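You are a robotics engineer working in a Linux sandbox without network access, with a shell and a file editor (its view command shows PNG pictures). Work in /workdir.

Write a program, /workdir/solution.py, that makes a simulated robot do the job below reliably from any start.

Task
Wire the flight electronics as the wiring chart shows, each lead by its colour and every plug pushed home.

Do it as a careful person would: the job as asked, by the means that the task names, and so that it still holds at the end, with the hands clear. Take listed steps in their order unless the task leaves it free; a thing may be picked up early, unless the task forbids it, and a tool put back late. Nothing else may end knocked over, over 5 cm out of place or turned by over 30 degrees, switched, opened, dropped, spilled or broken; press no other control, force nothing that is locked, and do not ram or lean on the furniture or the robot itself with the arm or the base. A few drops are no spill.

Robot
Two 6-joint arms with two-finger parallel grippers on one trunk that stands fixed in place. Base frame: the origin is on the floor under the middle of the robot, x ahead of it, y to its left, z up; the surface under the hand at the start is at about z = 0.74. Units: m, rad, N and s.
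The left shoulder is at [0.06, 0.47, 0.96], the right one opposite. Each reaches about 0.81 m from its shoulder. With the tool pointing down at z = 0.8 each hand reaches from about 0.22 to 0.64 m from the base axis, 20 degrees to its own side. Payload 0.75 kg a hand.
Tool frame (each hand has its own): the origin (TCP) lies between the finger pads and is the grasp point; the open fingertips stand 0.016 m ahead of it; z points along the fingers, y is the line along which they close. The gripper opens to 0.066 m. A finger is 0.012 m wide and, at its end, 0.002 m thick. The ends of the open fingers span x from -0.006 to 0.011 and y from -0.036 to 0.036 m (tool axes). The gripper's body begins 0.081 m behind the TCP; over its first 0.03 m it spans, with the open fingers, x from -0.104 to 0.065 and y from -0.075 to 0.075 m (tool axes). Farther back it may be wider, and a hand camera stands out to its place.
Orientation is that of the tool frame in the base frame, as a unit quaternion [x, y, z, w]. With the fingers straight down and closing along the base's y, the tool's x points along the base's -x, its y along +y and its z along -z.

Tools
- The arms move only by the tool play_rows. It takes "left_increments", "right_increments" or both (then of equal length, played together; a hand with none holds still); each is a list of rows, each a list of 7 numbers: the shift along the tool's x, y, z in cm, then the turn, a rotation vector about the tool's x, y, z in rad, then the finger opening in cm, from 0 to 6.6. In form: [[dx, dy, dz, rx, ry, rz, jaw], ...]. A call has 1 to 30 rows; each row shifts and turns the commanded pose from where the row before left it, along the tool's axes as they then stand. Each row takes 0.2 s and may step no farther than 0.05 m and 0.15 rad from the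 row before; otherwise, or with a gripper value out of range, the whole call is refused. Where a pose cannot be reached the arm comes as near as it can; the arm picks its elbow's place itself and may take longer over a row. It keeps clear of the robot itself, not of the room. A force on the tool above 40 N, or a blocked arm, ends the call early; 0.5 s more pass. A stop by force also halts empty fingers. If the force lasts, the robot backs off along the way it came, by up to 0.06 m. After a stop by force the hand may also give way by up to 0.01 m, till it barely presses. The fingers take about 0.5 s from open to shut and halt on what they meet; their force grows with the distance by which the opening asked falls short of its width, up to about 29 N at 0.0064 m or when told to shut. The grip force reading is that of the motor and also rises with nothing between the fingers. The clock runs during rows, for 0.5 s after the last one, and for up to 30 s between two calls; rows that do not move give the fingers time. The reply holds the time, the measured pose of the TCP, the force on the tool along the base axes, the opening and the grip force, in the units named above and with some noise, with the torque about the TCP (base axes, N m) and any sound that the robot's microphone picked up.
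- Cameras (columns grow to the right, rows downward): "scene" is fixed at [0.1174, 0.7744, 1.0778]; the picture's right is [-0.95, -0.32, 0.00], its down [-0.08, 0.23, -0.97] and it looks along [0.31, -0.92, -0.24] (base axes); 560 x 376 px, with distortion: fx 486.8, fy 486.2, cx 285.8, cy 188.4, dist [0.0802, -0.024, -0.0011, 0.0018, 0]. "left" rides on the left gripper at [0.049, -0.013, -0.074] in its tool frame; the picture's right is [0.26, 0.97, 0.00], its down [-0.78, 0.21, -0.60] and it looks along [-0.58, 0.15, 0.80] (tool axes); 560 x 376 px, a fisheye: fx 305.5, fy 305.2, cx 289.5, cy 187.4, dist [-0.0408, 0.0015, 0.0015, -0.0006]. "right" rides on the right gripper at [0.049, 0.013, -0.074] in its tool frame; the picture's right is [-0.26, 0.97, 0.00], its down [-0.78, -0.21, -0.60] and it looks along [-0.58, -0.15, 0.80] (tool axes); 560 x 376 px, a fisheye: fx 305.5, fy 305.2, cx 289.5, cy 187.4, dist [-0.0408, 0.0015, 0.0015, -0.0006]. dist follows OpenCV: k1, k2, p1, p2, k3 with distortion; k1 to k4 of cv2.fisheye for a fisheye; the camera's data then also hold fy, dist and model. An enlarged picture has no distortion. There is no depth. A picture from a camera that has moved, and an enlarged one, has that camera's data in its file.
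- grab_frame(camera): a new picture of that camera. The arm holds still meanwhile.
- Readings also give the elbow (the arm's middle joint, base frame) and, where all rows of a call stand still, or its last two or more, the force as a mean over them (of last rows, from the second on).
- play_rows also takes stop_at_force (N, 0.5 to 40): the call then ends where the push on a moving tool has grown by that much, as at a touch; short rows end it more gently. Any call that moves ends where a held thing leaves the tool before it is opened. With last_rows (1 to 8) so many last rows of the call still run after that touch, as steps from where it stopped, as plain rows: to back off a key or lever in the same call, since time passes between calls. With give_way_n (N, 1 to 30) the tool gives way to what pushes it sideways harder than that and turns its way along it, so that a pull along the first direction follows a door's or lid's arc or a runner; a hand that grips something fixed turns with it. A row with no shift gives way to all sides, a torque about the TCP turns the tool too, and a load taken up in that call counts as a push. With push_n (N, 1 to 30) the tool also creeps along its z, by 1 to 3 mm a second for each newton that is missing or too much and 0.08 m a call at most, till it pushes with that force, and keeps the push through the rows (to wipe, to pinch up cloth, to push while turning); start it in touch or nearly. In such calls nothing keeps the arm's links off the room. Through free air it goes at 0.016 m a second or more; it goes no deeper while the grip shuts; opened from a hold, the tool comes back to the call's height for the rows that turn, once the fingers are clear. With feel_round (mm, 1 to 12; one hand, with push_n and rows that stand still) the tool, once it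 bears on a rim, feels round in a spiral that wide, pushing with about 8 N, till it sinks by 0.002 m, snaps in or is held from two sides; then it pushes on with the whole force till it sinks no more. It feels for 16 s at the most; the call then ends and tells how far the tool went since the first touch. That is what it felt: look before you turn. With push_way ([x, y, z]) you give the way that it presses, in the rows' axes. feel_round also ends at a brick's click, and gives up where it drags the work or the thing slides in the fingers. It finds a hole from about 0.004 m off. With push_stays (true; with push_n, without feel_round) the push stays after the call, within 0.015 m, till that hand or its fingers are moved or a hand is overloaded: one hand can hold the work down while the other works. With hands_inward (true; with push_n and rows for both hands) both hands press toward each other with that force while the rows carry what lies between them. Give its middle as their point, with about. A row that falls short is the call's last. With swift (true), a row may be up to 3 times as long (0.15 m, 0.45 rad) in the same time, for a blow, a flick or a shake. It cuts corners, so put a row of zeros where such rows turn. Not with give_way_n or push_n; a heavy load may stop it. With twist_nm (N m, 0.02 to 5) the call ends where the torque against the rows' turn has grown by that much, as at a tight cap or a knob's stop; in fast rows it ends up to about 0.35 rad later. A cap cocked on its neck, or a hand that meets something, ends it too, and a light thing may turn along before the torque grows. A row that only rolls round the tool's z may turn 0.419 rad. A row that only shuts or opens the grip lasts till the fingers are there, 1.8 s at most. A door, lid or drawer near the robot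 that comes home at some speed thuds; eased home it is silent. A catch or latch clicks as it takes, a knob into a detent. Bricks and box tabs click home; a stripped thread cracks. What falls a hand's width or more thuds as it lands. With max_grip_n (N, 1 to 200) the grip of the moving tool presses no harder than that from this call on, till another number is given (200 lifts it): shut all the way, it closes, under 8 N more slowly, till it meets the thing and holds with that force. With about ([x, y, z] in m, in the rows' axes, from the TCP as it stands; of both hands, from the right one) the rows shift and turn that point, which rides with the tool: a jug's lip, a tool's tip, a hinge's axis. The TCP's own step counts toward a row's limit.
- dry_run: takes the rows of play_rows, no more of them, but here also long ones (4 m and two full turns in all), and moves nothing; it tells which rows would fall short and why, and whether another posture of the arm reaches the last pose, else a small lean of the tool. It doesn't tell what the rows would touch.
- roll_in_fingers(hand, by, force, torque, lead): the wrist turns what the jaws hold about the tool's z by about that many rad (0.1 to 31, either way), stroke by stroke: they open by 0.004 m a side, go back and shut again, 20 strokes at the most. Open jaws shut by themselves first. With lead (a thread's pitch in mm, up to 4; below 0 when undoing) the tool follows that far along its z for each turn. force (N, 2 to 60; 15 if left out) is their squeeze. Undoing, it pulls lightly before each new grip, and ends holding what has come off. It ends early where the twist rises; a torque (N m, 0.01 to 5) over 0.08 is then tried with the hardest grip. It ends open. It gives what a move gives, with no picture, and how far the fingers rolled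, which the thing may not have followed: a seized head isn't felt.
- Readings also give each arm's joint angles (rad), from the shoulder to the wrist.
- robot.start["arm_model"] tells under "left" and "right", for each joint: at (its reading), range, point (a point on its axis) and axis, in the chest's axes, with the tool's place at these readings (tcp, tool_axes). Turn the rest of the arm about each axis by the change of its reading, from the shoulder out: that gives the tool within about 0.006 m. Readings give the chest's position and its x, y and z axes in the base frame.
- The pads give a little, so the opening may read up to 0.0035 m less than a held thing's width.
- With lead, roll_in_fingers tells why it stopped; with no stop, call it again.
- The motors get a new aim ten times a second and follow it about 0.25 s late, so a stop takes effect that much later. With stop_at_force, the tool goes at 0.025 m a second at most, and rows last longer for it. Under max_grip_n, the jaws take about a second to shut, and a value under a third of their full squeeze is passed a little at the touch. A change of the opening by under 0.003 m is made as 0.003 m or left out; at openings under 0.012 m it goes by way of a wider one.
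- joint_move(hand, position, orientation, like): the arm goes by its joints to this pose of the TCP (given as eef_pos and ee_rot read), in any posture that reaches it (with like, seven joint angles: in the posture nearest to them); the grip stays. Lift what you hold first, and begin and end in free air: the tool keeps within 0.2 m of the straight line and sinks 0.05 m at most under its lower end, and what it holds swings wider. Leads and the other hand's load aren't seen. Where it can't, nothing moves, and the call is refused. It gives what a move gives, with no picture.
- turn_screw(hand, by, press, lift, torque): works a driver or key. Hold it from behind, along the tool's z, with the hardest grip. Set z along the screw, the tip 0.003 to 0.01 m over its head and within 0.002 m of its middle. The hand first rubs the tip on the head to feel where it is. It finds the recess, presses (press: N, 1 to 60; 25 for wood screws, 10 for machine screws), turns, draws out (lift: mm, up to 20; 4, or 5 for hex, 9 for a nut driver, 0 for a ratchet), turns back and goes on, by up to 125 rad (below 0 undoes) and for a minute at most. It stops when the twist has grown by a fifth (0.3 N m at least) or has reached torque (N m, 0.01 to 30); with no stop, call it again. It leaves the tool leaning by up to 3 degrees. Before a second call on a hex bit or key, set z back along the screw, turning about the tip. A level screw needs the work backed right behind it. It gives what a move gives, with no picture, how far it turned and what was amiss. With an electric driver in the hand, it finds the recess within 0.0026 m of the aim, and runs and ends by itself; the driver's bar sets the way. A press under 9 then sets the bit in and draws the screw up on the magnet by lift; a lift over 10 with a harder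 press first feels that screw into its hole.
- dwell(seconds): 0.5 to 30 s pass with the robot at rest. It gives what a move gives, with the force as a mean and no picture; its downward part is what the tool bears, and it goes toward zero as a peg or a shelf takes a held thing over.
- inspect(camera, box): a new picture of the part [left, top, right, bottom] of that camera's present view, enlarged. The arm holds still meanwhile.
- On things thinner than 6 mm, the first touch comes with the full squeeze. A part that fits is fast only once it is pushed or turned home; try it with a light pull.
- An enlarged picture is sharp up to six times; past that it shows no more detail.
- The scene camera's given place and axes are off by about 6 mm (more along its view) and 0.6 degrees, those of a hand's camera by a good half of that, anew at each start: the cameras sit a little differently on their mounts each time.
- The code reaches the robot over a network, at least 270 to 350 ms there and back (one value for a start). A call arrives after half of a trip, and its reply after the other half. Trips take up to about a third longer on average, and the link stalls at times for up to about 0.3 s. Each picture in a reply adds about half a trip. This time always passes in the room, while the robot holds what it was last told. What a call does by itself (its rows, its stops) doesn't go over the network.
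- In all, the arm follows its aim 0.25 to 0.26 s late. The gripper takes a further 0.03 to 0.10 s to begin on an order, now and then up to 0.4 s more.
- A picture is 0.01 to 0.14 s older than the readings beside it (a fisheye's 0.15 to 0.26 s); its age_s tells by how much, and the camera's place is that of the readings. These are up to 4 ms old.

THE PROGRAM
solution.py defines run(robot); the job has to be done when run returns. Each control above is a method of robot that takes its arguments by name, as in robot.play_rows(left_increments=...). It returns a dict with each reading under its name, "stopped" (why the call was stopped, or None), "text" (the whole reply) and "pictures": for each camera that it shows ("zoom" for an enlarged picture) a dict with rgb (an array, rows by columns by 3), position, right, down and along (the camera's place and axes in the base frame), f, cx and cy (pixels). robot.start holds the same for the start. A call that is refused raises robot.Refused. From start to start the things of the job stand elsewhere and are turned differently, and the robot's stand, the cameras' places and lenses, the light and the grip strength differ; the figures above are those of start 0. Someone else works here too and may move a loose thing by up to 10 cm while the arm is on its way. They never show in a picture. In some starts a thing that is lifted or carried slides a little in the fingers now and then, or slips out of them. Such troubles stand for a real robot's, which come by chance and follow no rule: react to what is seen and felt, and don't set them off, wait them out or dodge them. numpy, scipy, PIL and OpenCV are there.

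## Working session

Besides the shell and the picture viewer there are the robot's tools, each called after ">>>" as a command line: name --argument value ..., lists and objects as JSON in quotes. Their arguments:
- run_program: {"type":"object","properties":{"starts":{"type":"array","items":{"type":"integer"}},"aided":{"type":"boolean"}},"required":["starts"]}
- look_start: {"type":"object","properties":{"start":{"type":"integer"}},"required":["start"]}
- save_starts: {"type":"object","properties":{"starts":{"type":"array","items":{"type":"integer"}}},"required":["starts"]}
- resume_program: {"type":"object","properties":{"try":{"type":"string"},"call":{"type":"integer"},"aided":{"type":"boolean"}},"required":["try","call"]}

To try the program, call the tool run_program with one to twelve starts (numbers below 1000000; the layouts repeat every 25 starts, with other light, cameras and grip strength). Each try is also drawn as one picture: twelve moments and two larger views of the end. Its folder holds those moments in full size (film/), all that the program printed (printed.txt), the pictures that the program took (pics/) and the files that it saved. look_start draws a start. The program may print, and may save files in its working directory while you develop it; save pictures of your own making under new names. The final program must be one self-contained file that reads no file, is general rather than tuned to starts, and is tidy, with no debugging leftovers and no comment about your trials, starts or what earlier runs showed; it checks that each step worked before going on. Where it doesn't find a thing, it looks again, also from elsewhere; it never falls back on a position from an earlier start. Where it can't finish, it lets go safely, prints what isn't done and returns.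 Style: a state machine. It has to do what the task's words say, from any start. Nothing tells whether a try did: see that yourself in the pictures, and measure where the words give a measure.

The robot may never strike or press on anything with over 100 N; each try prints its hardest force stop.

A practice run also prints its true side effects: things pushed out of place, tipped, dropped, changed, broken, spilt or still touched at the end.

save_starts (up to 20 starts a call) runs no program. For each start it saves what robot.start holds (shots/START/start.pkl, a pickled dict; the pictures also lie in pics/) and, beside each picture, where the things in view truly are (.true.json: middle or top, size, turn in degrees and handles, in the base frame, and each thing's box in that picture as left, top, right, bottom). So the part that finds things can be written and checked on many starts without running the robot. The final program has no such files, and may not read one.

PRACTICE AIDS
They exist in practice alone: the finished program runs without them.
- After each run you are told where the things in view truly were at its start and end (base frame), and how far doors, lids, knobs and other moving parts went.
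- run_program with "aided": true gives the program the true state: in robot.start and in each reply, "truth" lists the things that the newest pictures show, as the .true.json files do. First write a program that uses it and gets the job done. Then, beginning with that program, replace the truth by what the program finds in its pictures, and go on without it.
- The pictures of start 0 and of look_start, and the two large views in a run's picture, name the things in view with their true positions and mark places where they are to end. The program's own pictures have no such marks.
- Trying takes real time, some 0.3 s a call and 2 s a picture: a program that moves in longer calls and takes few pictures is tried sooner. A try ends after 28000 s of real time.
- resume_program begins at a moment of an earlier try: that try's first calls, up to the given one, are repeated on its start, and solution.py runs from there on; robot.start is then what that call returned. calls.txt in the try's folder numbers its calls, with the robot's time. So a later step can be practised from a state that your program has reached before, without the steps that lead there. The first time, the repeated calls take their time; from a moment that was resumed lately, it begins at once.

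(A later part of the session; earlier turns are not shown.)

```bash
cd /workdir && cat src/e_arm.py src/f_hand.py src/g_plan.py
```

```text
# ---------------------------------------------------------------------------------------------
# The arms.
# ---------------------------------------------------------------------------------------------

JOINTS = [0, 1, 3, 4, 5, 6]
STIFFNESS = np.array([65, 250, 280, 70, 140, 12])  # N m per rad
PLAY = np.array([3, 28, 17, 5, 5, 5]) * 0.001      # rad of command that friction swallows on a reversal
SAG = np.array([0, 7, 0, 5, -3, -3]) * 0.001       # reading less command, in the middle of that play
SETTLING_ROWS = 3
OPEN = 0.066


def tool_axes(yaw, pitch):
    """Fingers down, leaning forward by the pitch, closing across the heading."""
    return turn(yaw * EZ) @ turn(-pitch * EY) @ np.diag([-1.0, 1.0, -1.0])


def line(first, last, stride, swing=0.1):
    """Poses at even steps from the first (left out) to the last."""
    step = step_between(first, last)
    count = int(max(1, np.ceil(np.linalg.norm(step[:3]) / stride), np.ceil(np.linalg.norm(step[3:]) / swing)))
    return [stepped(first, step * (k + 1) / count) for k in range(count)]


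class Arm:
    """One arm. Its joints have play, so it keeps apart what it told and what it reads."""

    def __init__(self, robot, side):
        self.robot, self.side = robot, side
        start = robot.start
        model = start["arm_model"][side]
        chest = pose(start["chest position"], square(np.transpose(start["chest axes"])))
        self.zero = np.array(model["at"])[JOINTS]
        self.limits = np.array(model["range"])[JOINTS]
        self.pivots = apply(chest, np.array(model["point"])[JOINTS])
        self.axes = unit(np.array(model["axis"])[JOINTS] @ chest[:3, :3].T)
        self.zero_tool = chest @ pose(model["tcp"], square(np.transpose(model["tool_axes"])))
        self.read(start)
        self.aim, self.aim_joints, self.sag = self.tool, self.joints, SAG.copy()
        self.jaw = OPEN

    def forward(self, joints):
        """The tool's pose at these joint angles, and its slopes."""
        frame, axes, pivots = np.eye(4), [], []
        for angle, axis, pivot in zip(joints - self.zero, self.axes, self.pivots):
            axes.append(frame[:3, :3] @ axis)
            pivots.append(apply(frame, pivot))
            swing = turn(angle * axis)
            frame = frame @ pose(pivot - swing @ pivot, swing)
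        tool = frame @ self.zero_tool
        return tool, np.vstack([np.cross(axes, tool[:3, 3] - pivots).T, np.transpose(axes)])

    def solve(self, target, joints):
        """The joint angles near these that come closest to a pose, and the distance left."""
        weights = np.array([1, 1, 1, 0.2, 0.2, 0.2])
        for _ in range(40):
            tool, slopes = self.forward(joints)
            miss = step_between(tool, target) * weights
            if np.linalg.norm(miss) < 2e-6:
                break
            slopes = slopes * weights[:, None]
            change = np.linalg.solve(slopes.T @ slopes + 1e-6 * np.eye(6), slopes.T @ miss)
            joints = np.clip(joints + change * min(1, 0.3 / np.abs(change).max()), *self.limits.T)
        return joints, np.linalg.norm(miss)

    def read(self, reply):
        side = self.side
        self.tool = pose(reply[side + "_eef_pos"], Rotation.from_quat(reply[side + "_ee_rot"]).as_matrix())
        self.joints = self.solve(self.tool, np.array(reply[side + "_joint angles"])[JOINTS])[0]
        self.force = np.array(reply[side + "_contact_force"], float)
        self.width = reply[side + "_gripper_width"]
        self.text, self.stopped = reply["text"], reply["stopped"]

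    def play(self, aims, **options):
        """Sends the commanded pose through these poses."""
        rows = []
        for aim in aims:
            step = inverse(self.aim) @ aim
            row = np.r_[100 * step[:3, 3], turn_of(step[:3, :3])]
            rows.append([*(row * (np.abs(row).max() > 1e-7)).tolist(), 100 * self.jaw])
            self.aim = aim
        self.read(self.robot.play_rows(**{self.side + "_increments": rows}, **options))
        if self.stopped or "push_n" in options:
            self.aim, self.sag = self.tool, SAG.copy()
        self.aim_joints = self.solve(self.aim, self.joints)[0]

    def follow(self, path, **options):
        """Moves the tool, as it is read, through these poses, taking up the joints' play."""
        joints, offsets, aims = self.joints, self.joints - self.aim_joints, []
        marks, sense = joints, np.zeros(6)
        for target in path:
            joints = self.solve(target, joints)[0]
            moved = np.abs(joints - marks) > 0.0006
            sense = np.where(moved, np.sign(joints - marks), sense)
            marks = np.where(moved, joints, marks)
            offsets = np.where(sense == 0, offsets, self.sag - sense * PLAY / 2)
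            aim = self.forward(joints - offsets)[0]
            aims += line(aims[-1] if aims else self.aim, aim, 0.048, 0.14)
        before, aims = self.joints, aims + aims[-1:] * SETTLING_ROWS
        for first in range(0, len(aims), 30):
            self.play(aims[first:first + 30], **options)
            if self.stopped:
                return False
        offsets = self.joints - self.aim_joints
        shown = np.where((self.joints - before) * sense > 0.002, offsets + sense * PLAY / 2,
                         np.clip(self.sag, offsets - PLAY / 2, offsets + PLAY / 2))
        self.sag = self.sag + 0.6 * (shown - self.sag)
        return True

    def go(self, *targets, stride=0.03, **options):
        path = []
        for target in targets:
            path += line(path[-1] if path else self.tool, target, stride)
        return self.follow(path, **options)

    def grip(self, opening, **options):
        self.jaw = opening
        self.play([self.aim] * 2, **options)


# ---------------------------------------------------------------------------------------------
# The hands: fingers and camera, and where they truly are at the bench.
# ---------------------------------------------------------------------------------------------

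FINGERTIP = np.array([7.5, 0, 16]) * MM  # the corner of the fingers' ends that is nearest the camera
PAD_MIDDLE = 2.5 * MM
PAD_GIVE = 1.5 * MM                      # by this much a held plug reads narrower than it is

# Sections through a finger in the tool frame: z, least and greatest x, least and greatest y beyond the opening.
FINGER = np.array([[16, -2.5, 7.5, 0, 2], [-10, -7, 15, 2.6, 12], [-35, -11, 21, 5, 28], [-81, -19, 30, 10, 42]]) * MM
GRIPPER_BODY = np.array([[x, y, z] for x in (-104, -20, 65) for y in (-75, 0, 75) for z in (-81, -111)]) * MM

LONGEST_WIND_UP = 0.066                  # by which the command may lead the tool round the waist
READING_ERROR = spread(4 * MM, 1.7 * DEG)


def finger_corners(opening, side, sections=FINGER):
    return np.array([[x, side * (opening / 2 + out), z] for z, front, back, inner, outer in sections
                     for x in (front, back) for out in (inner, outer)])


def mount_by_fingertips(picture, mount, opening):
    """Moves the camera's place on the gripper to where the fingertips show it. Returns it and the match."""
    cell, margin = 0.2 * MM, 65
    outline = np.array([[-14.5, 2.6], [-9.7, 0], [0, 0], [0, 1.2], [-1.8, 7]]) * MM
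    points, inward = along_outline(outline, 0.3 * MM, closed=False)
    low, size = outline.min(axis=0), np.ceil(np.ptp(outline, axis=0) / cell).astype(int) + 1
    x, y = np.meshgrid(*[first + np.arange(-margin, count + margin) * cell for first, count in zip(low, size)],
                       indexing="ij")
    normal, pull, match = np.zeros((3, 3)), np.zeros(3), 1.0
    for side in (-1, 1):
        tip = FINGERTIP + side * (opening - 0.9 * MM) / 2 * EY
        pixels = picture.project(apply(inverse(mount), tip + np.stack([x, side * y, 0 * x], axis=-1)))
        scores = edge_matches(sample(picture.grey, pixels), picture.shows(pixels), (points - low) / cell, -inward, size)
        ray = unit(tip + np.r_[(highest(scores) - margin) * cell * [1, side], 0] - mount[:3, 3])
        across = np.eye(3) - np.outer(ray, ray)
        normal, pull, match = normal + across, pull + across @ tip, min(match, scores.max())
    return pose(np.linalg.solve(normal, pull), mount[:3, :3]), match


class Hand(Arm):
    """An arm that tracks, by the labels in its pictures, how far its readings are off.

    A `place` is a true pose of the tool in the bench frame.
    """

    def __init__(self, robot, side):
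        super().__init__(robot, side)
        self.read(robot.dwell(seconds=1.0))
        self.lens = Picture(robot.grab_frame(camera=side)["pictures"][side])
        self.mount = self.true_mount = inverse(self.tool) @ self.lens.read
        self.mounts, self.tint = [], mat_tint(self.lens)
        self.calibrate(self.lens)
        self.bench = None
        self.error, self.usual_error, self.doubt = np.zeros(6), np.zeros(6), 3 * READING_ERROR
        self.last_seen_from = self.tool
        self.is_parked = False

    def calibrate(self, picture):
        mount = self.mount
        for _ in range(2):
            mount, match = mount_by_fingertips(picture, mount, self.width)
        if match > 0.75:
            self.mounts.append(mount[:3, 3])
            self.true_mount = pose(np.median(self.mounts, axis=0), mount[:3, :3])

    def camera(self):
        read = inverse(self.bench) @ self.tool @ self.mount
        return pose(read[:3, 3] + self.error[:3], read[:3, :3] @ turn(self.error[3:]))

    def place(self):
        return self.camera() @ inverse(self.true_mount)

    def reading_at(self, place):
        camera = place @ self.true_mount
        read = pose(camera[:3, 3] - self.error[:3], camera[:3, :3] @ turn(-self.error[3:]))
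        return self.bench @ read @ inverse(self.mount)

    def move(self, *places, **options):
        self.is_parked = False
        return self.go(*map(self.reading_at, places), **options)

    def shift(self, *steps):
        """Shifts the command, without any turn, by each (vector in the bench's axes, rows)."""
        aims = [self.aim]
        for vector, rows in steps:
            step = np.r_[self.bench[:3, :3] @ vector / rows, 0, 0, 0]
            for _ in range(rows):
                aims.append(stepped(aims[-1], step))
        self.play(aims[1:] + aims[-1:] * SETTLING_ROWS)

    def press(self, rest, force, point):
        """Commands beyond the pose `rest` so that the soft joints push this point of the tool toward the units.

        The waist is softest. Where it would have to wind up too far, the socket bears a side load.
        """
        tool, slopes = self.forward(self.joints)
        slopes = slopes[:3] + np.cross(slopes[3:].T, tool[:3, :3] @ point).T
        ahead, aside = self.bench[:3, :2].T @ slopes
        most = LONGEST_WIND_UP * STIFFNESS[0] / np.linalg.norm(slopes[:, 0])
        side_load = (np.clip(force * ahead[0], -most, most) - force * ahead[0]) / aside[0]
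        joints = self.solve(rest, self.aim_joints)[0] + (force * ahead + side_load * aside) / STIFFNESS
        self.play(line(self.aim, self.forward(joints)[0], 0.01))

    def relax(self):
        self.play(line(self.aim, self.forward(self.joints - self.sag)[0], 0.04, 0.12))

    def photograph(self, points=None):
        """A plain picture, or an enlarged one that holds these points of the tool frame."""
        if points is None:
            picture = Picture(self.robot.grab_frame(camera=self.side)["pictures"][self.side])
        else:
            pixels = self.lens.project(apply(inverse(self.true_mount), np.asarray(points)))
            half = np.clip(np.ptp(pixels, axis=0).max() / 2 + 8, 60, 140)
            middle = np.clip((pixels.min(axis=0) + pixels.max(axis=0)) / 2, half, self.lens.size - half)
            box = np.round(np.r_[middle - half, middle + half]).astype(int).tolist()
            picture = Picture(self.robot.inspect(camera=self.side, box=box)["pictures"]["zoom"])
        self.tool = picture.read @ inverse(self.mount)
        self.joints = self.solve(self.tool, self.joints)[0]
        picture.mat = mat_colour(picture, self.tint)
        for side in (-1, 1):
            for upper in (1, 2, 3):
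                corners = finger_corners(self.width, side, FINGER[upper - 1:upper + 1])
                picture.hide(apply(inverse(self.true_mount), corners), rank=1 + int(side * self.mount[1, 3] > 0))
        return picture

    def orient(self, picture):
        """Corrects the hand's place by the labels in its newest picture. Returns their fix."""
        travel = step_between(self.last_seen_from, self.tool)
        kept = np.exp(-(np.linalg.norm(travel[:3]) + 0.3 * np.linalg.norm(travel[3:]) + 0.002) / 0.6)
        self.error = self.usual_error + kept * (self.error - self.usual_error)
        self.doubt = kept ** 2 * self.doubt + (1 - kept ** 2) * READING_ERROR
        self.last_seen_from = self.tool
        guess, variances = self.camera(), np.diag(self.doubt)
        reach = 3.5 * np.sqrt(variances[:3].max() + variances[3:].max() * (guess[0, 3] ** 2 + guess[2, 3] ** 2))
        fix = locate(picture, guess, self.doubt, np.clip(reach, 0.004, 0.03))
        if fix.is_sound:
            self.adopt(fix)
        note("fix", self.side[0], "%.1f" % (1000 * reach), self.error * [1e3, 1e3, 1e3, 57, 57, 57], "%.2f %.2f" % (fix.support, fix.quality))
        picture.camera = self.camera()
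        return fix

    def adopt(self, fix):
        read = inverse(self.bench) @ self.tool @ self.mount
        self.error = np.r_[fix.camera[:3, 3] - read[:3, 3], turn_of(read[:3, :3].T @ fix.camera[:3, :3])]
        self.usual_error = self.usual_error + 0.15 * (self.error - self.usual_error)
        self.doubt = fix.covariance + spread(0.1 * MM, 0.03 * DEG)

    def ease(self, places):
        """How well the arm goes through these places in turn: 1 with room to spare, 0 or less if it cannot."""
        joints, ease = self.solve(self.reading_at(places[0]), self.home_joints(places[0]))[0], 1.0
        for place in places:
            joints, miss = self.solve(self.reading_at(place), joints)
            room = np.abs(joints[:, None] - self.limits).min(axis=1)
            ease = min(ease, 1 - miss / (0.3 * MM), (joints[2] - 0.3) / 0.25, (joints[4] - 0.12) / 0.2,
                       (room[1] - 0.035) / 0.2, (room[[0, 3, 4, 5]].min() - 0.12) / 0.2)
        return ease

    def home_joints(self, place):
        """A posture with the elbow up and the wrist bent down, facing this place."""
        facing = heading(apply(self.bench, place[:3, 3]) - self.pivots[0])
        waist = self.zero[0] + wrapped(facing - heading(self.zero_tool[:3, 3] - self.pivots[0])) * self.axes[0, 2]
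        return np.array([waist, 0.4, 1.3, 0, 1.2, self.zero[5] + waist - self.zero[0]])


# ---------------------------------------------------------------------------------------------
# Planning: where and how to take a plug, and in which order.
# ---------------------------------------------------------------------------------------------

# The wiring chart: each lead's two sockets, the left one first.
WIRING = {"green": ("RANGE FINDER DATA", "FLIGHT COMPUTER RANGE"),
          "blue": ("POSITIONING UNIT DATA", "FLIGHT COMPUTER GPS"),
          "red": ("FLIGHT COMPUTER POWER", "POWER MODULE 5 V"),
          "yellow": ("FLIGHT COMPUTER LINK", "VIDEO RADIO LINK"),
          "orange": ("POWER MODULE 12 V", "VIDEO RADIO POWER"),
          "white": ("VIDEO RADIO VIDEO", "SURVEY CAMERA VIDEO")}
COLOUR_AT = {name: colour for colour, names in WIRING.items() for name in names}

CARRY_HEIGHT = 0.062   # of a carried plug
TRAVEL_HEIGHT = 0.10   # of the empty tool
STAGING_GAP = 0.045    # from here the mat is behind a held plug in the picture
MAT_CLEARANCE = 2.8 * MM  # of the open fingertips, which come forward as they shut
FINGER_ROOM = 4.5 * MM  # a finger's end needs this much free mat beside a plug


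def middle_of(plug):
    return apply(plug, np.array([-0.015, 0, 0]))


def at_socket(port, depth=None, aside=0.0, up=0.0):
    """The plug's pose with its nose this deep in the socket (home if not given)."""
    nose = SHAPES[port.kind].nose
    return pose(port.place + [0 if depth is None else depth - nose, aside, up])


def grasp_place(plug, shape, pitch, station, aside=0.0):
    """The tool's place for taking a plug `station` behind its shoulder, the fingers reaching to its underside."""
    axes = tool_axes(heading(plug[:3, 0]), pitch)
    reach = shape.height / 2 - MAT_CLEARANCE - (FINGERTIP[0] - PAD_MIDDLE) * np.sin(pitch)
    pad = np.array([PAD_MIDDLE, 0, FINGERTIP[2] - reach / np.cos(pitch)])
    return pose(apply(plug, np.array([-station, aside, 0])) - axes @ pad, axes)


def raised(place, height):
    """The tool drawn back along its fingers till it stands that much higher."""
    return shifted(place, height / place[2, 2] * place[:3, 2])


def strikes(place, opening, ports):
    """Whether the gripper would touch the units, the chart behind them or the plugs in these ports."""
    fingers = [finger_corners(opening, side) for side in (-1, 1)]
    fingers += [(corners[4:] + corners[:-4]) / 2 for corners in fingers]
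    x, _, z = apply(place, np.vstack([GRIPPER_BODY] + fingers)).T
    if np.any((x > -0.002) & (z < UNIT_HEIGHT + 0.018)) or np.any(x > 0.045 + 0.17 * z):
        return True
    for port in ports:
        shape = SHAPES[port.kind]
        x, y, z = apply(inverse(place), port.place - np.outer(np.arange(0, 0.052, 0.004), EX)).T
        front, back, _, outer = (np.interp(-z, -FINGER[:, 0], column) for column in FINGER.T[1:])
        radius = np.where(np.arange(len(x)) * 0.004 < shape.length, shape.width / 2, 0.004) + 0.001
        if np.any((z < FINGERTIP[2] + radius) & (x > front - 0.005) & (x < back + 0.005)
                  & (np.abs(y) < opening / 2 + outer + radius)):
            return True
    return False


def free_room(picture, colour, plug, stations):
    """For each station along a lying plug, how far the mat is free to the right and left of its axis."""
    shape, cell = shape_of(colour), 0.5 * MM
    along, aside = np.meshgrid(np.arange(-0.08, 0.01, cell), np.arange(-0.03, 0.0301, cell), indexing="ij")
    points = apply(plug, np.stack([along, aside, 0 * along + CORD_RADIUS - shape.height / 2], axis=-1))
    pixels = picture.project(apply(inverse(picture.camera), points))
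    rgb = sample(picture.rgb, pixels)
    others = np.max([likeness(rgb, other, picture.mat) for other in LEADS if other != colour], axis=0)
    own = likeness(rgb, colour, picture.mat) * ((along > shape.back) | (np.abs(aside) > 0.012))
    taken = (np.maximum(others, own) > 0.6) & picture.shows_freely(pixels) & (points[..., 0] < -0.006)
    taken = cv2.morphologyEx(taken.astype(np.uint8), cv2.MORPH_OPEN, np.ones((4, 4), np.uint8)) > 0
    room = []
    for station in stations:
        blocked = aside[taken & (np.abs(along + station) < 0.009)]
        room.append((-blocked[blocked <= 0].max(initial=-0.03), blocked[blocked >= 0].min(initial=0.03)))
    return np.array(room)


class Grasp:
    """A way to take a plug: with which hand and lean, where along it, and with the fingers how far apart."""

    def __init__(self, hand, shape, pitch, station, room):
        self.hand, self.shape, self.pitch, self.station = hand, shape, pitch, station
        self.width = shape.width if station < shape.length else 0.007 if station < -shape.back else 2 * CORD_RADIUS
        self.spare = np.min(room) - self.width / 2 - FINGER_ROOM
        right, left = np.clip((np.array(room) - self.width / 2 - 2.5 * MM) / 2, 1.5 * MM, 7 * MM)
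        self.opening, self.aside = self.width + right + left, (left - right) / 2

    def place(self, plug):
        return grasp_place(plug, self.shape, self.pitch, self.station, self.aside)

    def held(self, plug):
        """The plug's pose in the tool frame once the fingers have centred it."""
        return inverse(grasp_place(plug, self.shape, self.pitch, self.station)) @ plug


def way_through(*places):
    return [places[0]] + [place for first, last in zip(places, places[1:]) for place in line(first, last, 0.07, 0.3)]


def lifted(plug):
    """Where a plug goes from the mat: up and a little back, clear of the plugs that are in."""
    place = plug[:3, 3] - 0.015 * plug[:3, 0]
    return pose([min(place[0], -0.05), place[1], CARRY_HEIGHT], plug[:3, :3])


def choose_grasp(hands, colour, plug, goals, stations, rooms, pitches, ports):
    """The easiest grasp with which a hand can take the plug and carry it through the goal poses, or None."""
    shape, best, least = shape_of(colour), None, np.inf
    for hand in hands:
        for pitch in pitches:
            grasps = [Grasp(hand, shape, pitch, station, room) for station, room in zip(stations, rooms)]
            grasps = [grasp for grasp in grasps if not strikes(grasp.place(plug), grasp.opening, ports)]
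            if not grasps:
                continue
            grasp = max(grasps, key=lambda way: min(way.spare, 0.004) - 0.2 * abs(way.station - 0.018))
            tool = inverse(grasp.held(plug))
            ease = hand.ease(way_through(*(goal @ tool for goal in [plug, lifted(plug)] + goals)))
            lever = abs(apply(hand.bench, goals[-1][:3, 3])[1] - hand.pivots[0, 1])
            cost = abs(pitch - 17 * DEG) / (10 * DEG) + 2 * (1 - ease) + 5 * lever - min(grasp.spare, 0) / MM
            if ease > 0 and cost < least:
                best, least = grasp, cost
    return best


def viewing_place(hand, point, ports):
    """A place from which the hand's camera sees a point of the mat between the open fingers, or None."""
    facing = heading(apply(hand.bench, point) - hand.pivots[0])
    for yaw, pitch in [(yaw, pitch) for yaw in (0, facing / 2) for pitch in np.array([3, 12, 22, 32]) * DEG]:
        axes = tool_axes(yaw, pitch)
        eye = hand.true_mount[:3, 3]
        ray = axes @ unit(FINGERTIP * [0.5, 0, 1] - eye)
        place = pose(point + ray * 0.185 / ray[2] - axes @ eye, axes)
        if hand.ease([place]) > 0.3 and not strikes(place, OPEN, ports):
            return place
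    return None
```

```bash
cd /workdir && cat src/h_job.py
```

```text
# ---------------------------------------------------------------------------------------------
# The job: a state machine. Each state is a method that returns the next one.
# ---------------------------------------------------------------------------------------------

SURVEY = (("right", -0.2), ("right", -0.42), ("left", 0.0), ("left", 0.2))
PARKING = {"left": (0.34, 0.3, 0.93), "right": (0.34, -0.44, 0.93)}
TRIES_PER_SOCKET = 3
POKES_PER_GRASP = 4


def search_bench(picture):
    """The best fix of a picture over all the places where the row of units may stand."""
    doubt = spread([0.03, 0.03, 0.006], 3 * DEG)
    return max((locate(picture, inverse(pose([x, y, 0.737])) @ picture.read, doubt, 0.035)
                for x in np.arange(0.47, 0.63, 0.03) for y in np.arange(-0.085, 0.07, 0.035)),
               key=lambda fix: fix.support * fix.is_sound)


def bench_from(sightings):
    """The bench's pose in the base frame, from pairs of a camera's read pose and its fix."""
    def residuals(bench):
        return np.concatenate([step_between(read, bench @ camera) / np.repeat([0.005, 2.5 * DEG], 3)
                               for read, camera in sightings])

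    guess = pose(np.mean([read[:3, 3] - camera[:3, 3] for read, camera in sightings], axis=0))
    return fit_pose(residuals, guess, guess, spread(0.1, [0.001, 0.001, 0.2]), 4.0)[0]


class Job:
    def __init__(self, robot):
        self.hands = {side: Hand(robot, side) for side in ("right", "left")}
        self.lying = {colour: [] for colour in WIRING}
        self.seated = set()
        self.tries = {name: 0 for name in PORTS}
        self.hand = self.port = self.colour = self.shape = None
        self.plug = self.view = self.grasp = self.held = self.spot = None
        self.pokes, self.centred = 0, None

    def run(self):
        state = self.survey
        while state is not None:
            note("STATE", state.__name__)
            state = state()

    # ----- helpers

    def filled_ports(self):
        return [PORTS[name] for name in self.seated]

    def use(self, hand):
        """Makes this hand the working one and gets the other out of its way."""
        for other in self.hands.values():
            if other is not hand and not other.is_parked:
                self.park(other)
        self.hand = hand

    def park(self, hand):
        hand.jaw = OPEN
        here = hand.tool
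        hand.go(shifted(here, max(0.0, 0.86 - here[2, 3]) * EZ), pose(PARKING[hand.side], tool_axes(0, 5 * DEG)), stride=0.04)
        hand.is_parked = True

    def travel(self, *places):
        """Takes the empty hand through these places, over everything that lies on the way there."""
        here = self.hand.place()
        ends = [shifted(end, max(0.0, TRAVEL_HEIGHT - end[2, 3]) * EZ) for end in (here, places[0])]
        is_near = np.linalg.norm((here - places[0])[:2, 3]) < 0.025
        return self.hand.move(*([] if is_near else ends), *places, stride=0.035)

    def record_plugs(self, picture, colours):
        """Brings the list of lying plugs up to date with a picture."""
        view = inverse(picture.camera)
        for port in self.filled_ports():
            hide_plug(picture, SHAPES[port.kind], view @ at_socket(port), 0.002)
        for colour in colours:
            loose = sum(name not in self.seated for name in WIRING[colour])
            found = [plug for _, plug in spot_plugs(picture, colour, [-0.13, picture.camera[1, 3]], 0.2)] if loose else []
            clear = [plug for plug in found if self.is_in_sight(picture, plug)]
            unseen = [plug for plug in self.lying[colour] if not self.is_in_sight(picture, plug)]
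            self.lying[colour] = []
            for plug in clear + unseen + found:
                if all(np.linalg.norm(middle_of(plug) - middle_of(other)) > 0.012 + 0.02 * (not any(plug is one for one in clear))
                       for other in self.lying[colour]):
                    self.lying[colour].append(plug)
            del self.lying[colour][loose:]

    @staticmethod
    def is_in_sight(picture, plug):
        corners = apply(plug, np.array([[x, y, 0] for x in (0.004, -0.02, -0.044) for y in (-0.008, 0.008)]))
        pixels = picture.project(apply(inverse(picture.camera), corners))
        return picture.shows_freely(pixels[None]).all() and np.linalg.norm(corners[0] - picture.camera[:3, 3]) < 0.36

    def fit_lying(self, picture, plug, reach):
        """Fits a plug that lies on the mat, or partly on a cord."""
        doubt = self.hand.doubt
        level = pose([*plug[:2, 3], self.shape.height / 2], turn(heading(plug[:3, 0]) * EZ))
        flat = spread([reach, reach, MM], [DEG, DEG, 8 * DEG]) + np.diag(np.diag(doubt))
        fitted, match = fit_plug(picture, self.colour, picture.camera, level, flat, reach)
        if match < 0.75:
            tilted = fit_plug(picture, self.colour, picture.camera, level, flat + spread(3 * MM, 10 * DEG), reach)
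            if tilted[1] > match + 0.1:
                return tilted
        return fitted, match

    def tip(self):
        """The held plug's tip from the middle of the socket's mouth: (depth, left, up) and its turn."""
        return step_between(pose(self.port.place), self.hand.place() @ self.held @ pose(self.shape.nose * EX))

    def holding(self, plug):
        """The tool's place at which the held plug has this pose."""
        return plug @ inverse(self.held)

    def holds_plug(self):
        return abs(self.hand.width + PAD_GIVE - self.grasp.width) < 2 * MM

    def sight(self, is_first=False):
        """Measures the held plug and the socket in one picture. Returns whether each was found."""
        hand = self.hand
        label = apply(inverse(hand.place()), self.port.place + [0, 0, 0.026])
        picture = hand.photograph([label, apply(self.held, np.array([self.shape.back, 0, -0.003]))])
        pad = apply(self.held, -self.grasp.station * EX)

        def fit(pivot, slack, reach):
            guess = pose(pad, turn(pivot * EY)) @ pose(-pad) @ self.held
            return fit_plug(picture, self.colour, hand.true_mount, guess,
                            slack ** 2 * spread([2.5 * MM, 0.7 * MM, 2.5 * MM], [1.5 * DEG, 6 * DEG, 1.5 * DEG]), reach, 1)

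        held, match = fit(0, 1, 3 * MM) if is_first else fit(0, 0.25, 0.9 * MM)
        if match < 0.55:
            held, match = max([(held, match)] + [fit(pivot * DEG, 1, 2.5 * MM) for pivot in (0, -10, 10, -22, 22)],
                              key=lambda found: found[1])
        if match > 0.4:
            self.held = held
        hide_plug(picture, self.shape, inverse(hand.true_mount) @ self.held, 0.8 * MM)
        fix = hand.orient(picture)
        note("held", self.held, "%.2f" % match, "tip", self.tip())
        return match > 0.4, fix.is_sound

    def gap_at(self, port, picture):
        """How far the plug in this port stands out beyond its home, or None if the picture shows none."""
        colour, home = COLOUR_AT[port.name], at_socket(port)
        fits = [fit_plug(picture, colour, picture.camera, shifted(home, -out * EX),
                         spread([2 * MM, 0.4 * MM, 0.4 * MM], 1.5 * DEG), 2 * MM) for out in (0, 0.004, 0.008)]
        plug, match = max(fits, key=lambda found: found[1])
        note("gap", port.name, np.array([(-1000 * plug[0, 3], 10 * match) for plug, match in fits]).ravel(), step_between(home, plug))
        return -plug[0, 3] if match > 0.3 else None

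    # ----- states

    def survey(self):
        """Finds the row of units by its labels, and the plugs in front of it."""
        for back, pitch in ((0.0, 5 * DEG), (0.05, 15 * DEG)):
            shots = []
            for side, y in SURVEY:
                hand = self.hands[side]
                hand.go(pose([0.36 - back, y, 0.92], tool_axes(0, pitch)), stride=0.04)
                wide = hand.photograph()
                hand.calibrate(wide)
                close = hand.photograph([[-0.012, -0.038, 0.016], [-0.012, 0.038, 0.016], [-0.07, 0, 0.016]])
                shots.append((hand, wide, close, search_bench(close)))
                note("survey", side, "%.2f %.2f" % (shots[-1][3].support, shots[-1][3].quality), hand.true_mount)
            good = [(close.read, fix.camera) for _, _, close, fix in shots if fix.is_sound and fix.support > 1.6]
            if len(good) >= 2:
                break
            self.park(self.hands["left"])
        else:
            print("The row of units was not found.")
            return self.finish
        bench = bench_from(good)
        note("bench", bench)
        for hand, wide, close, _ in shots:
            hand.bench, now = bench, hand.tool
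            hand.tool = close.read @ inverse(hand.mount)
            hand.orient(close)
            wide.camera, hand.tool = close.camera, now
            self.record_plugs(wide, WIRING)
        note("lying", {colour: [(*np.round(1000 * middle_of(plug)[:2]).astype(int).tolist(), round(heading(plug[:3, 0]) / DEG)) for plug in plugs] for colour, plugs in self.lying.items()})
        return self.choose

    def choose(self):
        """Picks the socket to fill next."""
        open_ports = [name for name in ORDER if name not in self.seated and self.tries[name] < TRIES_PER_SOCKET]
        if not open_ports:
            return self.finish
        self.port = PORTS[open_ports[0]]
        self.colour = COLOUR_AT[self.port.name]
        self.shape = shape_of(self.colour)
        note("=====", self.colour, self.port.name)
        return self.find

    def wanted_plug(self):
        """The lying plug for the present socket: the left one of two goes to the left socket."""
        plugs = sorted(self.lying[self.colour], key=lambda plug: -middle_of(plug)[1])
        return plugs[-WIRING[self.colour].index(self.port.name)] if plugs else None

    def find(self):
        """Looks at the plug from above; if it is not where it was last seen, searches the mat."""
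        self.tries[self.port.name] += 1
        if self.tries[self.port.name] > TRIES_PER_SOCKET:
            return self.choose
        search = sorted((np.array([x, y, 0]) for x in (-0.08, -0.2) for y in np.arange(-0.52, 0.35, 0.11)),
                        key=lambda point: np.linalg.norm(point - self.port.place - [-0.1, 0, 0]))
        for _ in range(len(search) + 4):
            plug = self.wanted_plug()
            if plug is None and not search:
                break
            point = search.pop(0) if plug is None else middle_of(plug)
            hands = sorted(self.hands.values(), key=lambda hand: abs(
                apply(hand.bench, (point + self.port.place) / 2)[1] - hand.pivots[0, 1]))
            ways = [(hand, viewing_place(hand, point, self.filled_ports())) for hand in hands]
            ways = [way for way in ways if way[1] is not None]
            if not ways:
                self.lying[self.colour] = [other for other in self.lying[self.colour] if other is not plug]
                continue
            self.use(ways[0][0])
            self.hand.jaw = OPEN
            self.travel(ways[0][1])
            self.view = self.hand.photograph()
            self.hand.orient(self.view)
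            self.record_plugs(self.view, [self.colour])
            seen = self.wanted_plug()
            if seen is not None and np.linalg.norm(middle_of(seen) - point) < 0.04:
                self.plug, match = self.fit_lying(self.view, seen, 4 * MM)
                note("found", self.plug, "%.2f" % match)
                if match > 0.4:
                    return self.plan
                self.lying[self.colour] = [other for other in self.lying[self.colour] if other is not seen]
        return self.choose

    def plan(self):
        """Chooses a grasp that serves for plugging in, or else one for laying the plug in a better spot."""
        hide_plug(self.view, self.shape, inverse(self.view.camera) @ self.plug, 0.7 * MM)
        stations = np.array([15, 18, 21, 9, 12, 24, 34, 50, 62]) * MM
        rooms = free_room(self.view, self.colour, self.plug, stations)
        hands, ports = list(self.hands.values()), self.filled_ports()
        goals = [at_socket(self.port, -STAGING_GAP, up=CARRY_HEIGHT - SOCKET_HEIGHT), at_socket(self.port, -STAGING_GAP),
                 at_socket(self.port)]
        self.spot = None
        self.grasp = choose_grasp(hands, self.colour, self.plug, goals, stations[:3], rooms[:3], np.arange(15, 46, 5) * DEG, ports)
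        note("rooms", rooms.ravel() * 1000)
        if self.grasp is None or self.grasp.spare < -1.5 * MM:
            middle = middle_of(self.plug)
            y = middle[1] + np.clip(self.port.place[1] - middle[1], -0.04, 0.04)
            self.spot = pose([np.clip(self.plug[0, 3] - 0.05, -0.2, -0.1), y, self.shape.height / 2])
            self.grasp = choose_grasp(hands, self.colour, self.plug, [self.spot], stations, rooms, np.arange(5, 46, 10) * DEG, ports)
        if self.grasp is None:
            return self.choose
        note("grasp", self.grasp.hand.side, "pitch %d station %d opening %.1f aside %.1f spare %.1f" % (round(self.grasp.pitch / DEG), round(self.grasp.station / MM), self.grasp.opening / MM, self.grasp.aside / MM, self.grasp.spare / MM), "relay" if self.spot is not None else "")
        return self.pick

    def pick(self):
        """Hovers over the plug, looks once more, and takes it."""
        grasp, hand = self.grasp, self.grasp.hand
        self.use(hand)
        hand.jaw = grasp.opening
        for _ in range(3):
            self.travel(*(raised(grasp.place(self.plug), height) for height in (0.045, 0.035, 0.025)))
            picture = hand.photograph(apply(inverse(hand.place()) @ self.plug,
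                                            np.array([[0.03, 0, 0.04], [self.shape.back - 0.008, 0, -0.006]])))
            hand.orient(picture)
            plug, match = self.fit_lying(picture, self.plug, 6 * MM)
            note("hover", plug, "%.2f" % match)
            if match < 0.4:
                return self.find
            change, self.plug = step_between(self.plug, plug), plug
            if np.linalg.norm(change[:2]) < 0.008 and abs(step_between(grasp.place(plug), hand.place())[5]) < 4 * DEG:
                break
        place = grasp.place(self.plug)
        above = raised(place, 0.014)
        hand.shift(((above - hand.place())[:3, 3], 2), ((place - above)[:3, 3], 3))
        miss = step_between(place, hand.place())
        note("descended", miss)
        if miss[2] > 1.3 * MM:
            hand.shift((-miss[:3], 1))
        hand.grip(0.0)
        miss = step_between(place, hand.place())
        note("gripped", miss, "width %.1f" % (1000 * hand.width))
        if not self.holds_plug():
            return self.let_go
        self.held = shifted(grasp.held(self.plug), -(place[:3, :3].T @ miss[:3]) * [1, 0, 1])
        return self.carry if self.spot is None else self.lay

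    def lay(self):
        """Draws the plug to a spot where it is free and points at the units."""
        low = [shifted(plug, 0.008 * EZ) for plug in (self.plug, self.spot)]
        self.hand.move(*map(self.holding, low + [self.spot]), stride=0.012)
        self.lying[self.colour] = [self.spot if plug is self.wanted_plug() else plug for plug in self.lying[self.colour]]
        return self.let_go

    def let_go(self):
        """Opens the fingers over the mat and rises, to look for the plug again."""
        hand = self.hand
        hand.grip(max(hand.width + 0.008, self.grasp.opening))
        place = hand.place()
        hand.move(shifted(place, -0.04 * place[:3, 2]), stride=0.015)
        return self.find

    def carry(self):
        """Brings the plug before its socket and measures how it lies in the fingers."""
        above = at_socket(self.port, -STAGING_GAP, up=CARRY_HEIGHT - SOCKET_HEIGHT)
        way = [shifted(self.plug, 0.012 * EZ), lifted(self.plug), above, at_socket(self.port, -STAGING_GAP, up=0.004)]
        self.hand.move(*map(self.holding, way), stride=0.018)
        note("carried", "width %.1f" % (1000 * self.hand.width))
        if not self.holds_plug():
            return self.let_go
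        self.pokes = 0
        return self.align if self.sight(is_first=True)[0] or self.sight(is_first=True)[0] else self.put_back

    def put_back(self):
        """Lays the held plug on the mat before its socket, to take it anew."""
        self.spot = pose([-0.1, self.port.place[1], self.shape.height / 2 + MM])
        self.hand.move(*map(self.holding, [at_socket(self.port, -0.07), self.spot]), stride=0.012)
        self.lying[self.colour] = [self.spot if plug is self.wanted_plug() else plug for plug in self.lying[self.colour]]
        return self.let_go

    def align(self):
        """Comes straight at the socket from behind and stops a little short, in line with it."""
        for _ in range(3):
            self.hand.move(*(self.holding(at_socket(self.port, -gap)) for gap in (0.028, 0.013, 0.011)), stride=0.007)
            if not self.holds_plug():
                return self.let_go
            is_seen = all(self.sight())
            tip = self.tip()
            if is_seen and np.linalg.norm(tip[1:3]) < 3 * MM and np.linalg.norm(tip[3 + self.shape.is_round:]) < 2.5 * DEG:
                return self.probe
        return self.probe if is_seen else self.put_back

    def probe(self):
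        """Sets the tip on the socket's lead-in and looks whether a light push has centred it there."""
        hand, tip = self.hand, self.tip()
        hand.shift((np.r_[-tip[0] - 0.004, -tip[1:3]], 3))
        tip = self.tip()
        note("near", tip)
        self.centred = [shifted(frame, -hand.bench[:3, 1:3] @ tip[1:3]) for frame in (hand.tool, hand.aim)]
        hand.shift((np.r_[0.001, -0.7 * tip[1:3]], 1), ((-0.0007 - tip[0]) * EX, 5))
        note("poke", self.tip(), hand.force)
        self.pokes += 1
        self.press(5)
        note("probe", 5, self.tip(), hand.force)
        if not self.holds_plug():
            return self.let_go
        self.sight()
        tip = self.tip()
        return self.push if tip[0] > -1.5 * MM and abs(tip[1]) < 1.4 * MM and abs(tip[2]) < 1.1 * MM else self.withdraw

    def withdraw(self):
        """Takes the push off a plug that has not gone in."""
        self.hand.relax()
        note("missed")
        return self.align if self.pokes < POKES_PER_GRASP else self.put_back

    def press(self, force):
        """Pushes the held plug straight ahead from where it has got to, keeping the tool at the socket's height."""
        hand = self.hand
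        tool, aim = self.centred
        ahead, _, up = hand.bench[:3, :3].T @ (hand.tool - tool)[:3, 3]
        self.centred[1] = aim = shifted(aim, -0.7 * up * EZ)
        hand.press(shifted(aim, ahead * hand.bench[:3, 0]), force, self.held[:3, 3])

    def push(self):
        """Pushes harder step by step till the plug snaps home."""
        hand = self.hand
        for force in (8, 11, 14, 17, 20, 23, 26, 29, 32):
            if "snap" in hand.text or "click" in hand.text or hand.stopped:
                break
            if force > 14 and self.tip()[0] < 2.3 * MM:
                return self.withdraw
            self.press(force)
            note("push", force, self.tip(), hand.force, (hand.aim - hand.tool)[:3, 3] * 1000)
        hand.relax()
        self.sight()
        return self.release

    def release(self):
        """Lets go, rises, and looks whether the plug is home."""
        hand = self.hand
        hand.grip(self.shape.width + 0.011)
        place = hand.place()
        hand.move(shifted(place, -0.03 * place[:3, 2]), shifted(place, [-0.035, 0, 0.05]), stride=0.015)
        hand.grip(0.045)
        picture = hand.photograph(apply(inverse(hand.place()), self.port.place + [[0, 0, 0.03], [-0.055, 0, -0.005]]))
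        hide_plug(picture, self.shape, inverse(hand.camera()) @ at_socket(self.port), 0)
        hand.orient(picture)
        picture.hidden[:] = 0
        gap = self.gap_at(self.port, picture)
        self.lying[self.colour] = [plug for plug in self.lying[self.colour] if plug is not self.wanted_plug()]
        if gap is not None:
            self.seated.add(self.port.name)
        return self.choose

    def finish(self):
        """Takes both hands clear and tells what is not done."""
        for hand in self.hands.values():
            self.park(hand)
        for name, colour in COLOUR_AT.items():
            if name not in self.seated:
                print(f"Not done: the {colour} lead is not home in {name}.")
        return None


ORDER = ["FLIGHT COMPUTER RANGE", "RANGE FINDER DATA", "FLIGHT COMPUTER GPS", "POSITIONING UNIT DATA",
         "FLIGHT COMPUTER POWER", "POWER MODULE 5 V", "SURVEY CAMERA VIDEO", "POWER MODULE 12 V", "VIDEO RADIO POWER",
         "VIDEO RADIO VIDEO", "FLIGHT COMPUTER LINK", "VIDEO RADIO LINK"]


def run(robot):
    Job(robot).run()
```

```bash
cd /workdir && cat mkjob.py sm.py bird.py showlog.py ed.py tr.sh ps.py; ls runs | tail -20; ls
```

```text
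# rebuild a Job by replaying a log through lib (no robot):  job=replay(run,n)
import pickle,glob,sys
import numpy as np
def replay(run,n,src=None):
    d=glob.glob('/workdir/runs/%s*'%run)[0]
    s,L=pickle.load(open(d+'/log.pkl','rb'))
    G={'__name__':'sol'}; exec(compile(open(src or d+'/solution.py').read(),'solution.py','exec'),G)
    class Stop(Exception): pass
    class R:
        Refused=KeyError; start=s; i=0
        def __getattr__(r,name):
            def f(**k):
                if r.i>=n: raise Stop()
                assert L[r.i][0]==name,(r.i,name); r.i+=1; return L[r.i-1][2]
            return f
    job=G['Job'](R())
    try: job.run()
    except Stop: pass
    return job,G,L
# sm.py RUN  : compact summary of a trace
import sys,re,glob
for d in sorted(glob.glob('runs/%s*'%sys.argv[1])):
    print('#####',d); out=''
    for l in open(d+'/trace.txt'):
        w=l.split()
        if len(w)<2: continue
        n,k=w[0],w[1]; v=re.findall(r'\[([^\]]*)\]',l)
        def tri(i,m=3): return ','.join(v[i].split()[:m])
        if k=='=====': out+='\n%s %s:'%(n,' '.join(w[2:]).replace('FLIGHT COMPUTER','FC'))
        elif k=='grasp': out+=' |G%s %s%s/%s%s'%(n,w[2][0],w[4],w[6],'R' if 'relay' in l else '')
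        elif k=='gripped': out+=' w'+w[-1]
        elif k=='STATE' and w[2] in('let_go','put_back','finish','reseat'): out+=' '+w[2]
        elif k=='poke': out+=' p'
        elif k=='missed': out+='-'
        elif k=='push': out=re.sub(r' P[\d:.-]+$','',out)+' P'+w[2]+':'+tri(0,1)
        elif k=='TEXT': out+=' <'+','.join([a for a,b in (('blk','blocked'),('F40','passed its limit'),('snap','snap'),('pop','pop'),('click','click'),('thud','thud'),('left','left the'),('short','short')) if b in l] or [' '.join(w[3:])[:60]])+'>'
        elif k=='gap': out+=' gap('+tri(0,2)+')'
    print(out)
# bird.py RUN:call ... -> bird's-eye views (x up, y left), grid 5 cm
from tl import *
import re
def bird(run,n,cell=0.0011):
    d=glob.glob('runs/%s*'%run)[0]; s,L=load(d[5:]); T=open(d+'/trace.txt').read()
    b=np.array(re.search(r'bench \[(.*?)\]',T).group(1).split(),float); bench=pose(b[:3]/1000,turn(b[3:]*DEG))
    e=np.array(re.search(r'^%d fix .*?\[(.*?)\]'%n,T,re.M).group(1).split(),float)
    p=pic_of(L,n); r=inverse(bench)@p.read; cam=pose(r[:3,3]+e[:3]/1000,r[:3,:3]@turn(e[3:]/57))
    y0=round(cam[1,3]/0.05)*0.05
    x,y=np.meshgrid(np.arange(0.02,-0.28,-cell),np.arange(y0+0.2,y0-0.2,-cell),indexing='ij')
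    px=p.project(apply(inverse(cam),np.stack([x,y,0*x+0.003],-1))); im=np.ascontiguousarray(sample(p.rgb,px)[:,:,::-1].astype(np.uint8))
    for g in np.arange(0,-0.28,-0.05): im[int((0.02-g)/cell),::4]=0
    for g in np.arange(y0+0.15,y0-0.2,-0.05): c=int((y0+0.2-g)/cell); im[::4,c]=0; cv2.putText(im,'%d'%round(g*1000),(c-14,im.shape[0]-4),0,0.35,(0,255,255),1)
    for q in PORTS.values(): cv2.circle(im,(int((y0+0.2-q.place[1])/cell),int(0.02/cell)),3,(255,0,255),-1)
    cv2.putText(im,'%s:%d'%(run[-2:],n),(3,14),0,0.5,(0,255,255),1)
    return im
if __name__=='__main__':
    ims=[bird(a.split(':')[0],int(a.split(':')[1])) for a in sys.argv[1:]]; sheet(ims,min(3,len(ims)),ims[0].shape[1])
import sys,pickle,cv2,numpy as np,glob
# showlog.py run cols size call...
run=glob.glob('runs/%s*'%sys.argv[1])[0]; cols,size=int(sys.argv[2]),int(sys.argv[3])
s,L=pickle.load(open(run+'/log.pkl','rb')); T=[]
for c in map(int,sys.argv[4:]):
    o=L[c-1][2]
    if not o.get('pictures'): print('no picture at',c); continue
    p=list(o['pictures'].values())[-1]; im=np.ascontiguousarray(p['rgb'][::-1,::-1,::-1]); f=size/im.shape[1]
    im=cv2.resize(im,None,fx=f,fy=f,interpolation=cv2.INTER_AREA if f<1 else cv2.INTER_CUBIC); cv2.putText(im,str(c),(3,16),0,0.6,(0,255,255),2); T.append(im)
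rows=[]
for i in range(0,len(T),cols):
    r=T[i:i+cols]; c=np.zeros((max(t.shape[0] for t in r),size*cols,3),np.uint8)
    for j,t in enumerate(r): c[:t.shape[0],j*size:j*size+t.shape[1]]=t[:,:size]
    rows.append(c)
cv2.imwrite('tmp/a.png',np.vstack(rows))
def sub(fn,a,b):
    fn='/workdir/src/'+[f for f in __import__('os').listdir('/workdir/src') if f.startswith(fn)][0]
    s=open(fn).read(); assert s.count(a)==1,(fn,a[:60],s.count(a)); open(fn,'w').write(s.replace(a,b))
def between(fn,a,b,new):
    fn='/workdir/src/'+[f for f in __import__('os').listdir('/workdir/src') if f.startswith(fn)][0]
    s=open(fn).read(); assert s.count(a)==1,(a,s.count(a)); i=s.index(a); j=s.index(b,i+1) if b else len(s); open(fn,'w').write(s[:i]+new+s[j:])
#!/bin/bash
awk -v a=$2 -v b=$3 '$1>=a && $1<=b' runs/$1/trace.txt | grep -vE "STATE|rooms|${4:-zzzz}" | cut -c1-${5:-150}; echo
# push table: depth/z per force step
import sys,re,glob,numpy as np
T=[]
for d in sorted(glob.glob('runs/%s*'%sys.argv[1])):
    cur=None
    for l in open(d+'/trace.txt'):
        w=l.split()
        if len(w)<2: continue
        n,k=w[0],w[1]; v=[np.array(x.split(),float) for x in re.findall(r'\[([-\d. ]*)\]',l)]
        if k=='=====': port=w[2][0]+' '+w[3][:3]+w[-1][:3]
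        elif k=='grasp': g=w[2][0]+w[4]
        elif k=='near': cur=dict(name=d[-2:]+' '+port+' '+g,steps=[],end='',ref=None); T.append(cur)
        elif cur is None: continue
        elif k=='probe': cur['z0']=v[0][2]; cur['steps'].append((5,v[0][0],v[0][2]))
        elif k=='held' and cur['ref'] is None and cur['steps']: cur['ref']=v[1][2]-cur['z0']; cur['p0']=v[1][4]
        elif k=='held' and cur['steps']: cur['end']+=' pitch %.0f>%.0f'%(cur['p0'],v[1][4]); cur=None
        elif k=='push': cur['steps'].append((int(w[2]),v[0][0],v[0][2]-(cur['ref'] or 0)))
        elif k=='TEXT': cur['end']+=' snap' if 'snap' in l else ' STOP'
        elif k=='missed': cur['end']+=' miss'; cur=None
T.sort(key=lambda c:c['name'][3:])
for c in T:
    if len(c['steps'])>1: print(c['name'],' '.join('%.1f/%+.1f'%s[1:] for s in c['steps'][::1 if len(sys.argv)>2 else 2]),'|',c['steps'][-1][0],c['end'])
for P in range(5,30,3):
    z=[s[2] for c in T for s in c['steps'] if s[0]==P]; print(P,'%.1f(%.1f)'%(np.mean(z),np.std(z)) if z else '',end='; ')
016_start10
016_start11
016_start12
016_start2
016_start3
016_start4
016_start5
016_start6
016_start7
016_start8
016_start9
017_start1
018_start1
018_start2
018_start3
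018_start4
019_start1
019_start2
019_start3
019_start5
bake.py
bias.py
bird.py
boot.pkl
boot.py
build.sh
calib.pkl
calib.py
dev.py
ed.py
ex1.py
ex2.py
ex3.py
ex4.py
ex5.py
ex6.py
exlib.py
fake.py
geo.py
glyphs.py
gs.py
jl.py
kin.py
lib.py
loc67.pkl
mg.py
mkjob.py
mkwords.py
mont.py
mont2.py
pics
pk.py
plot.py
pr.sh
ps.py
rough.py
runs
shots
showlog.py
sm.py
solution.py
src
start0
stiff.py
stiff2.py
sysid.py
t_col.py
t_fing.py
t_fix.py
t_loc.py
t_row.py
t_spot.py
t_tip.py
tl.py
tmp
tr.sh
viz.py
words.pkl
```

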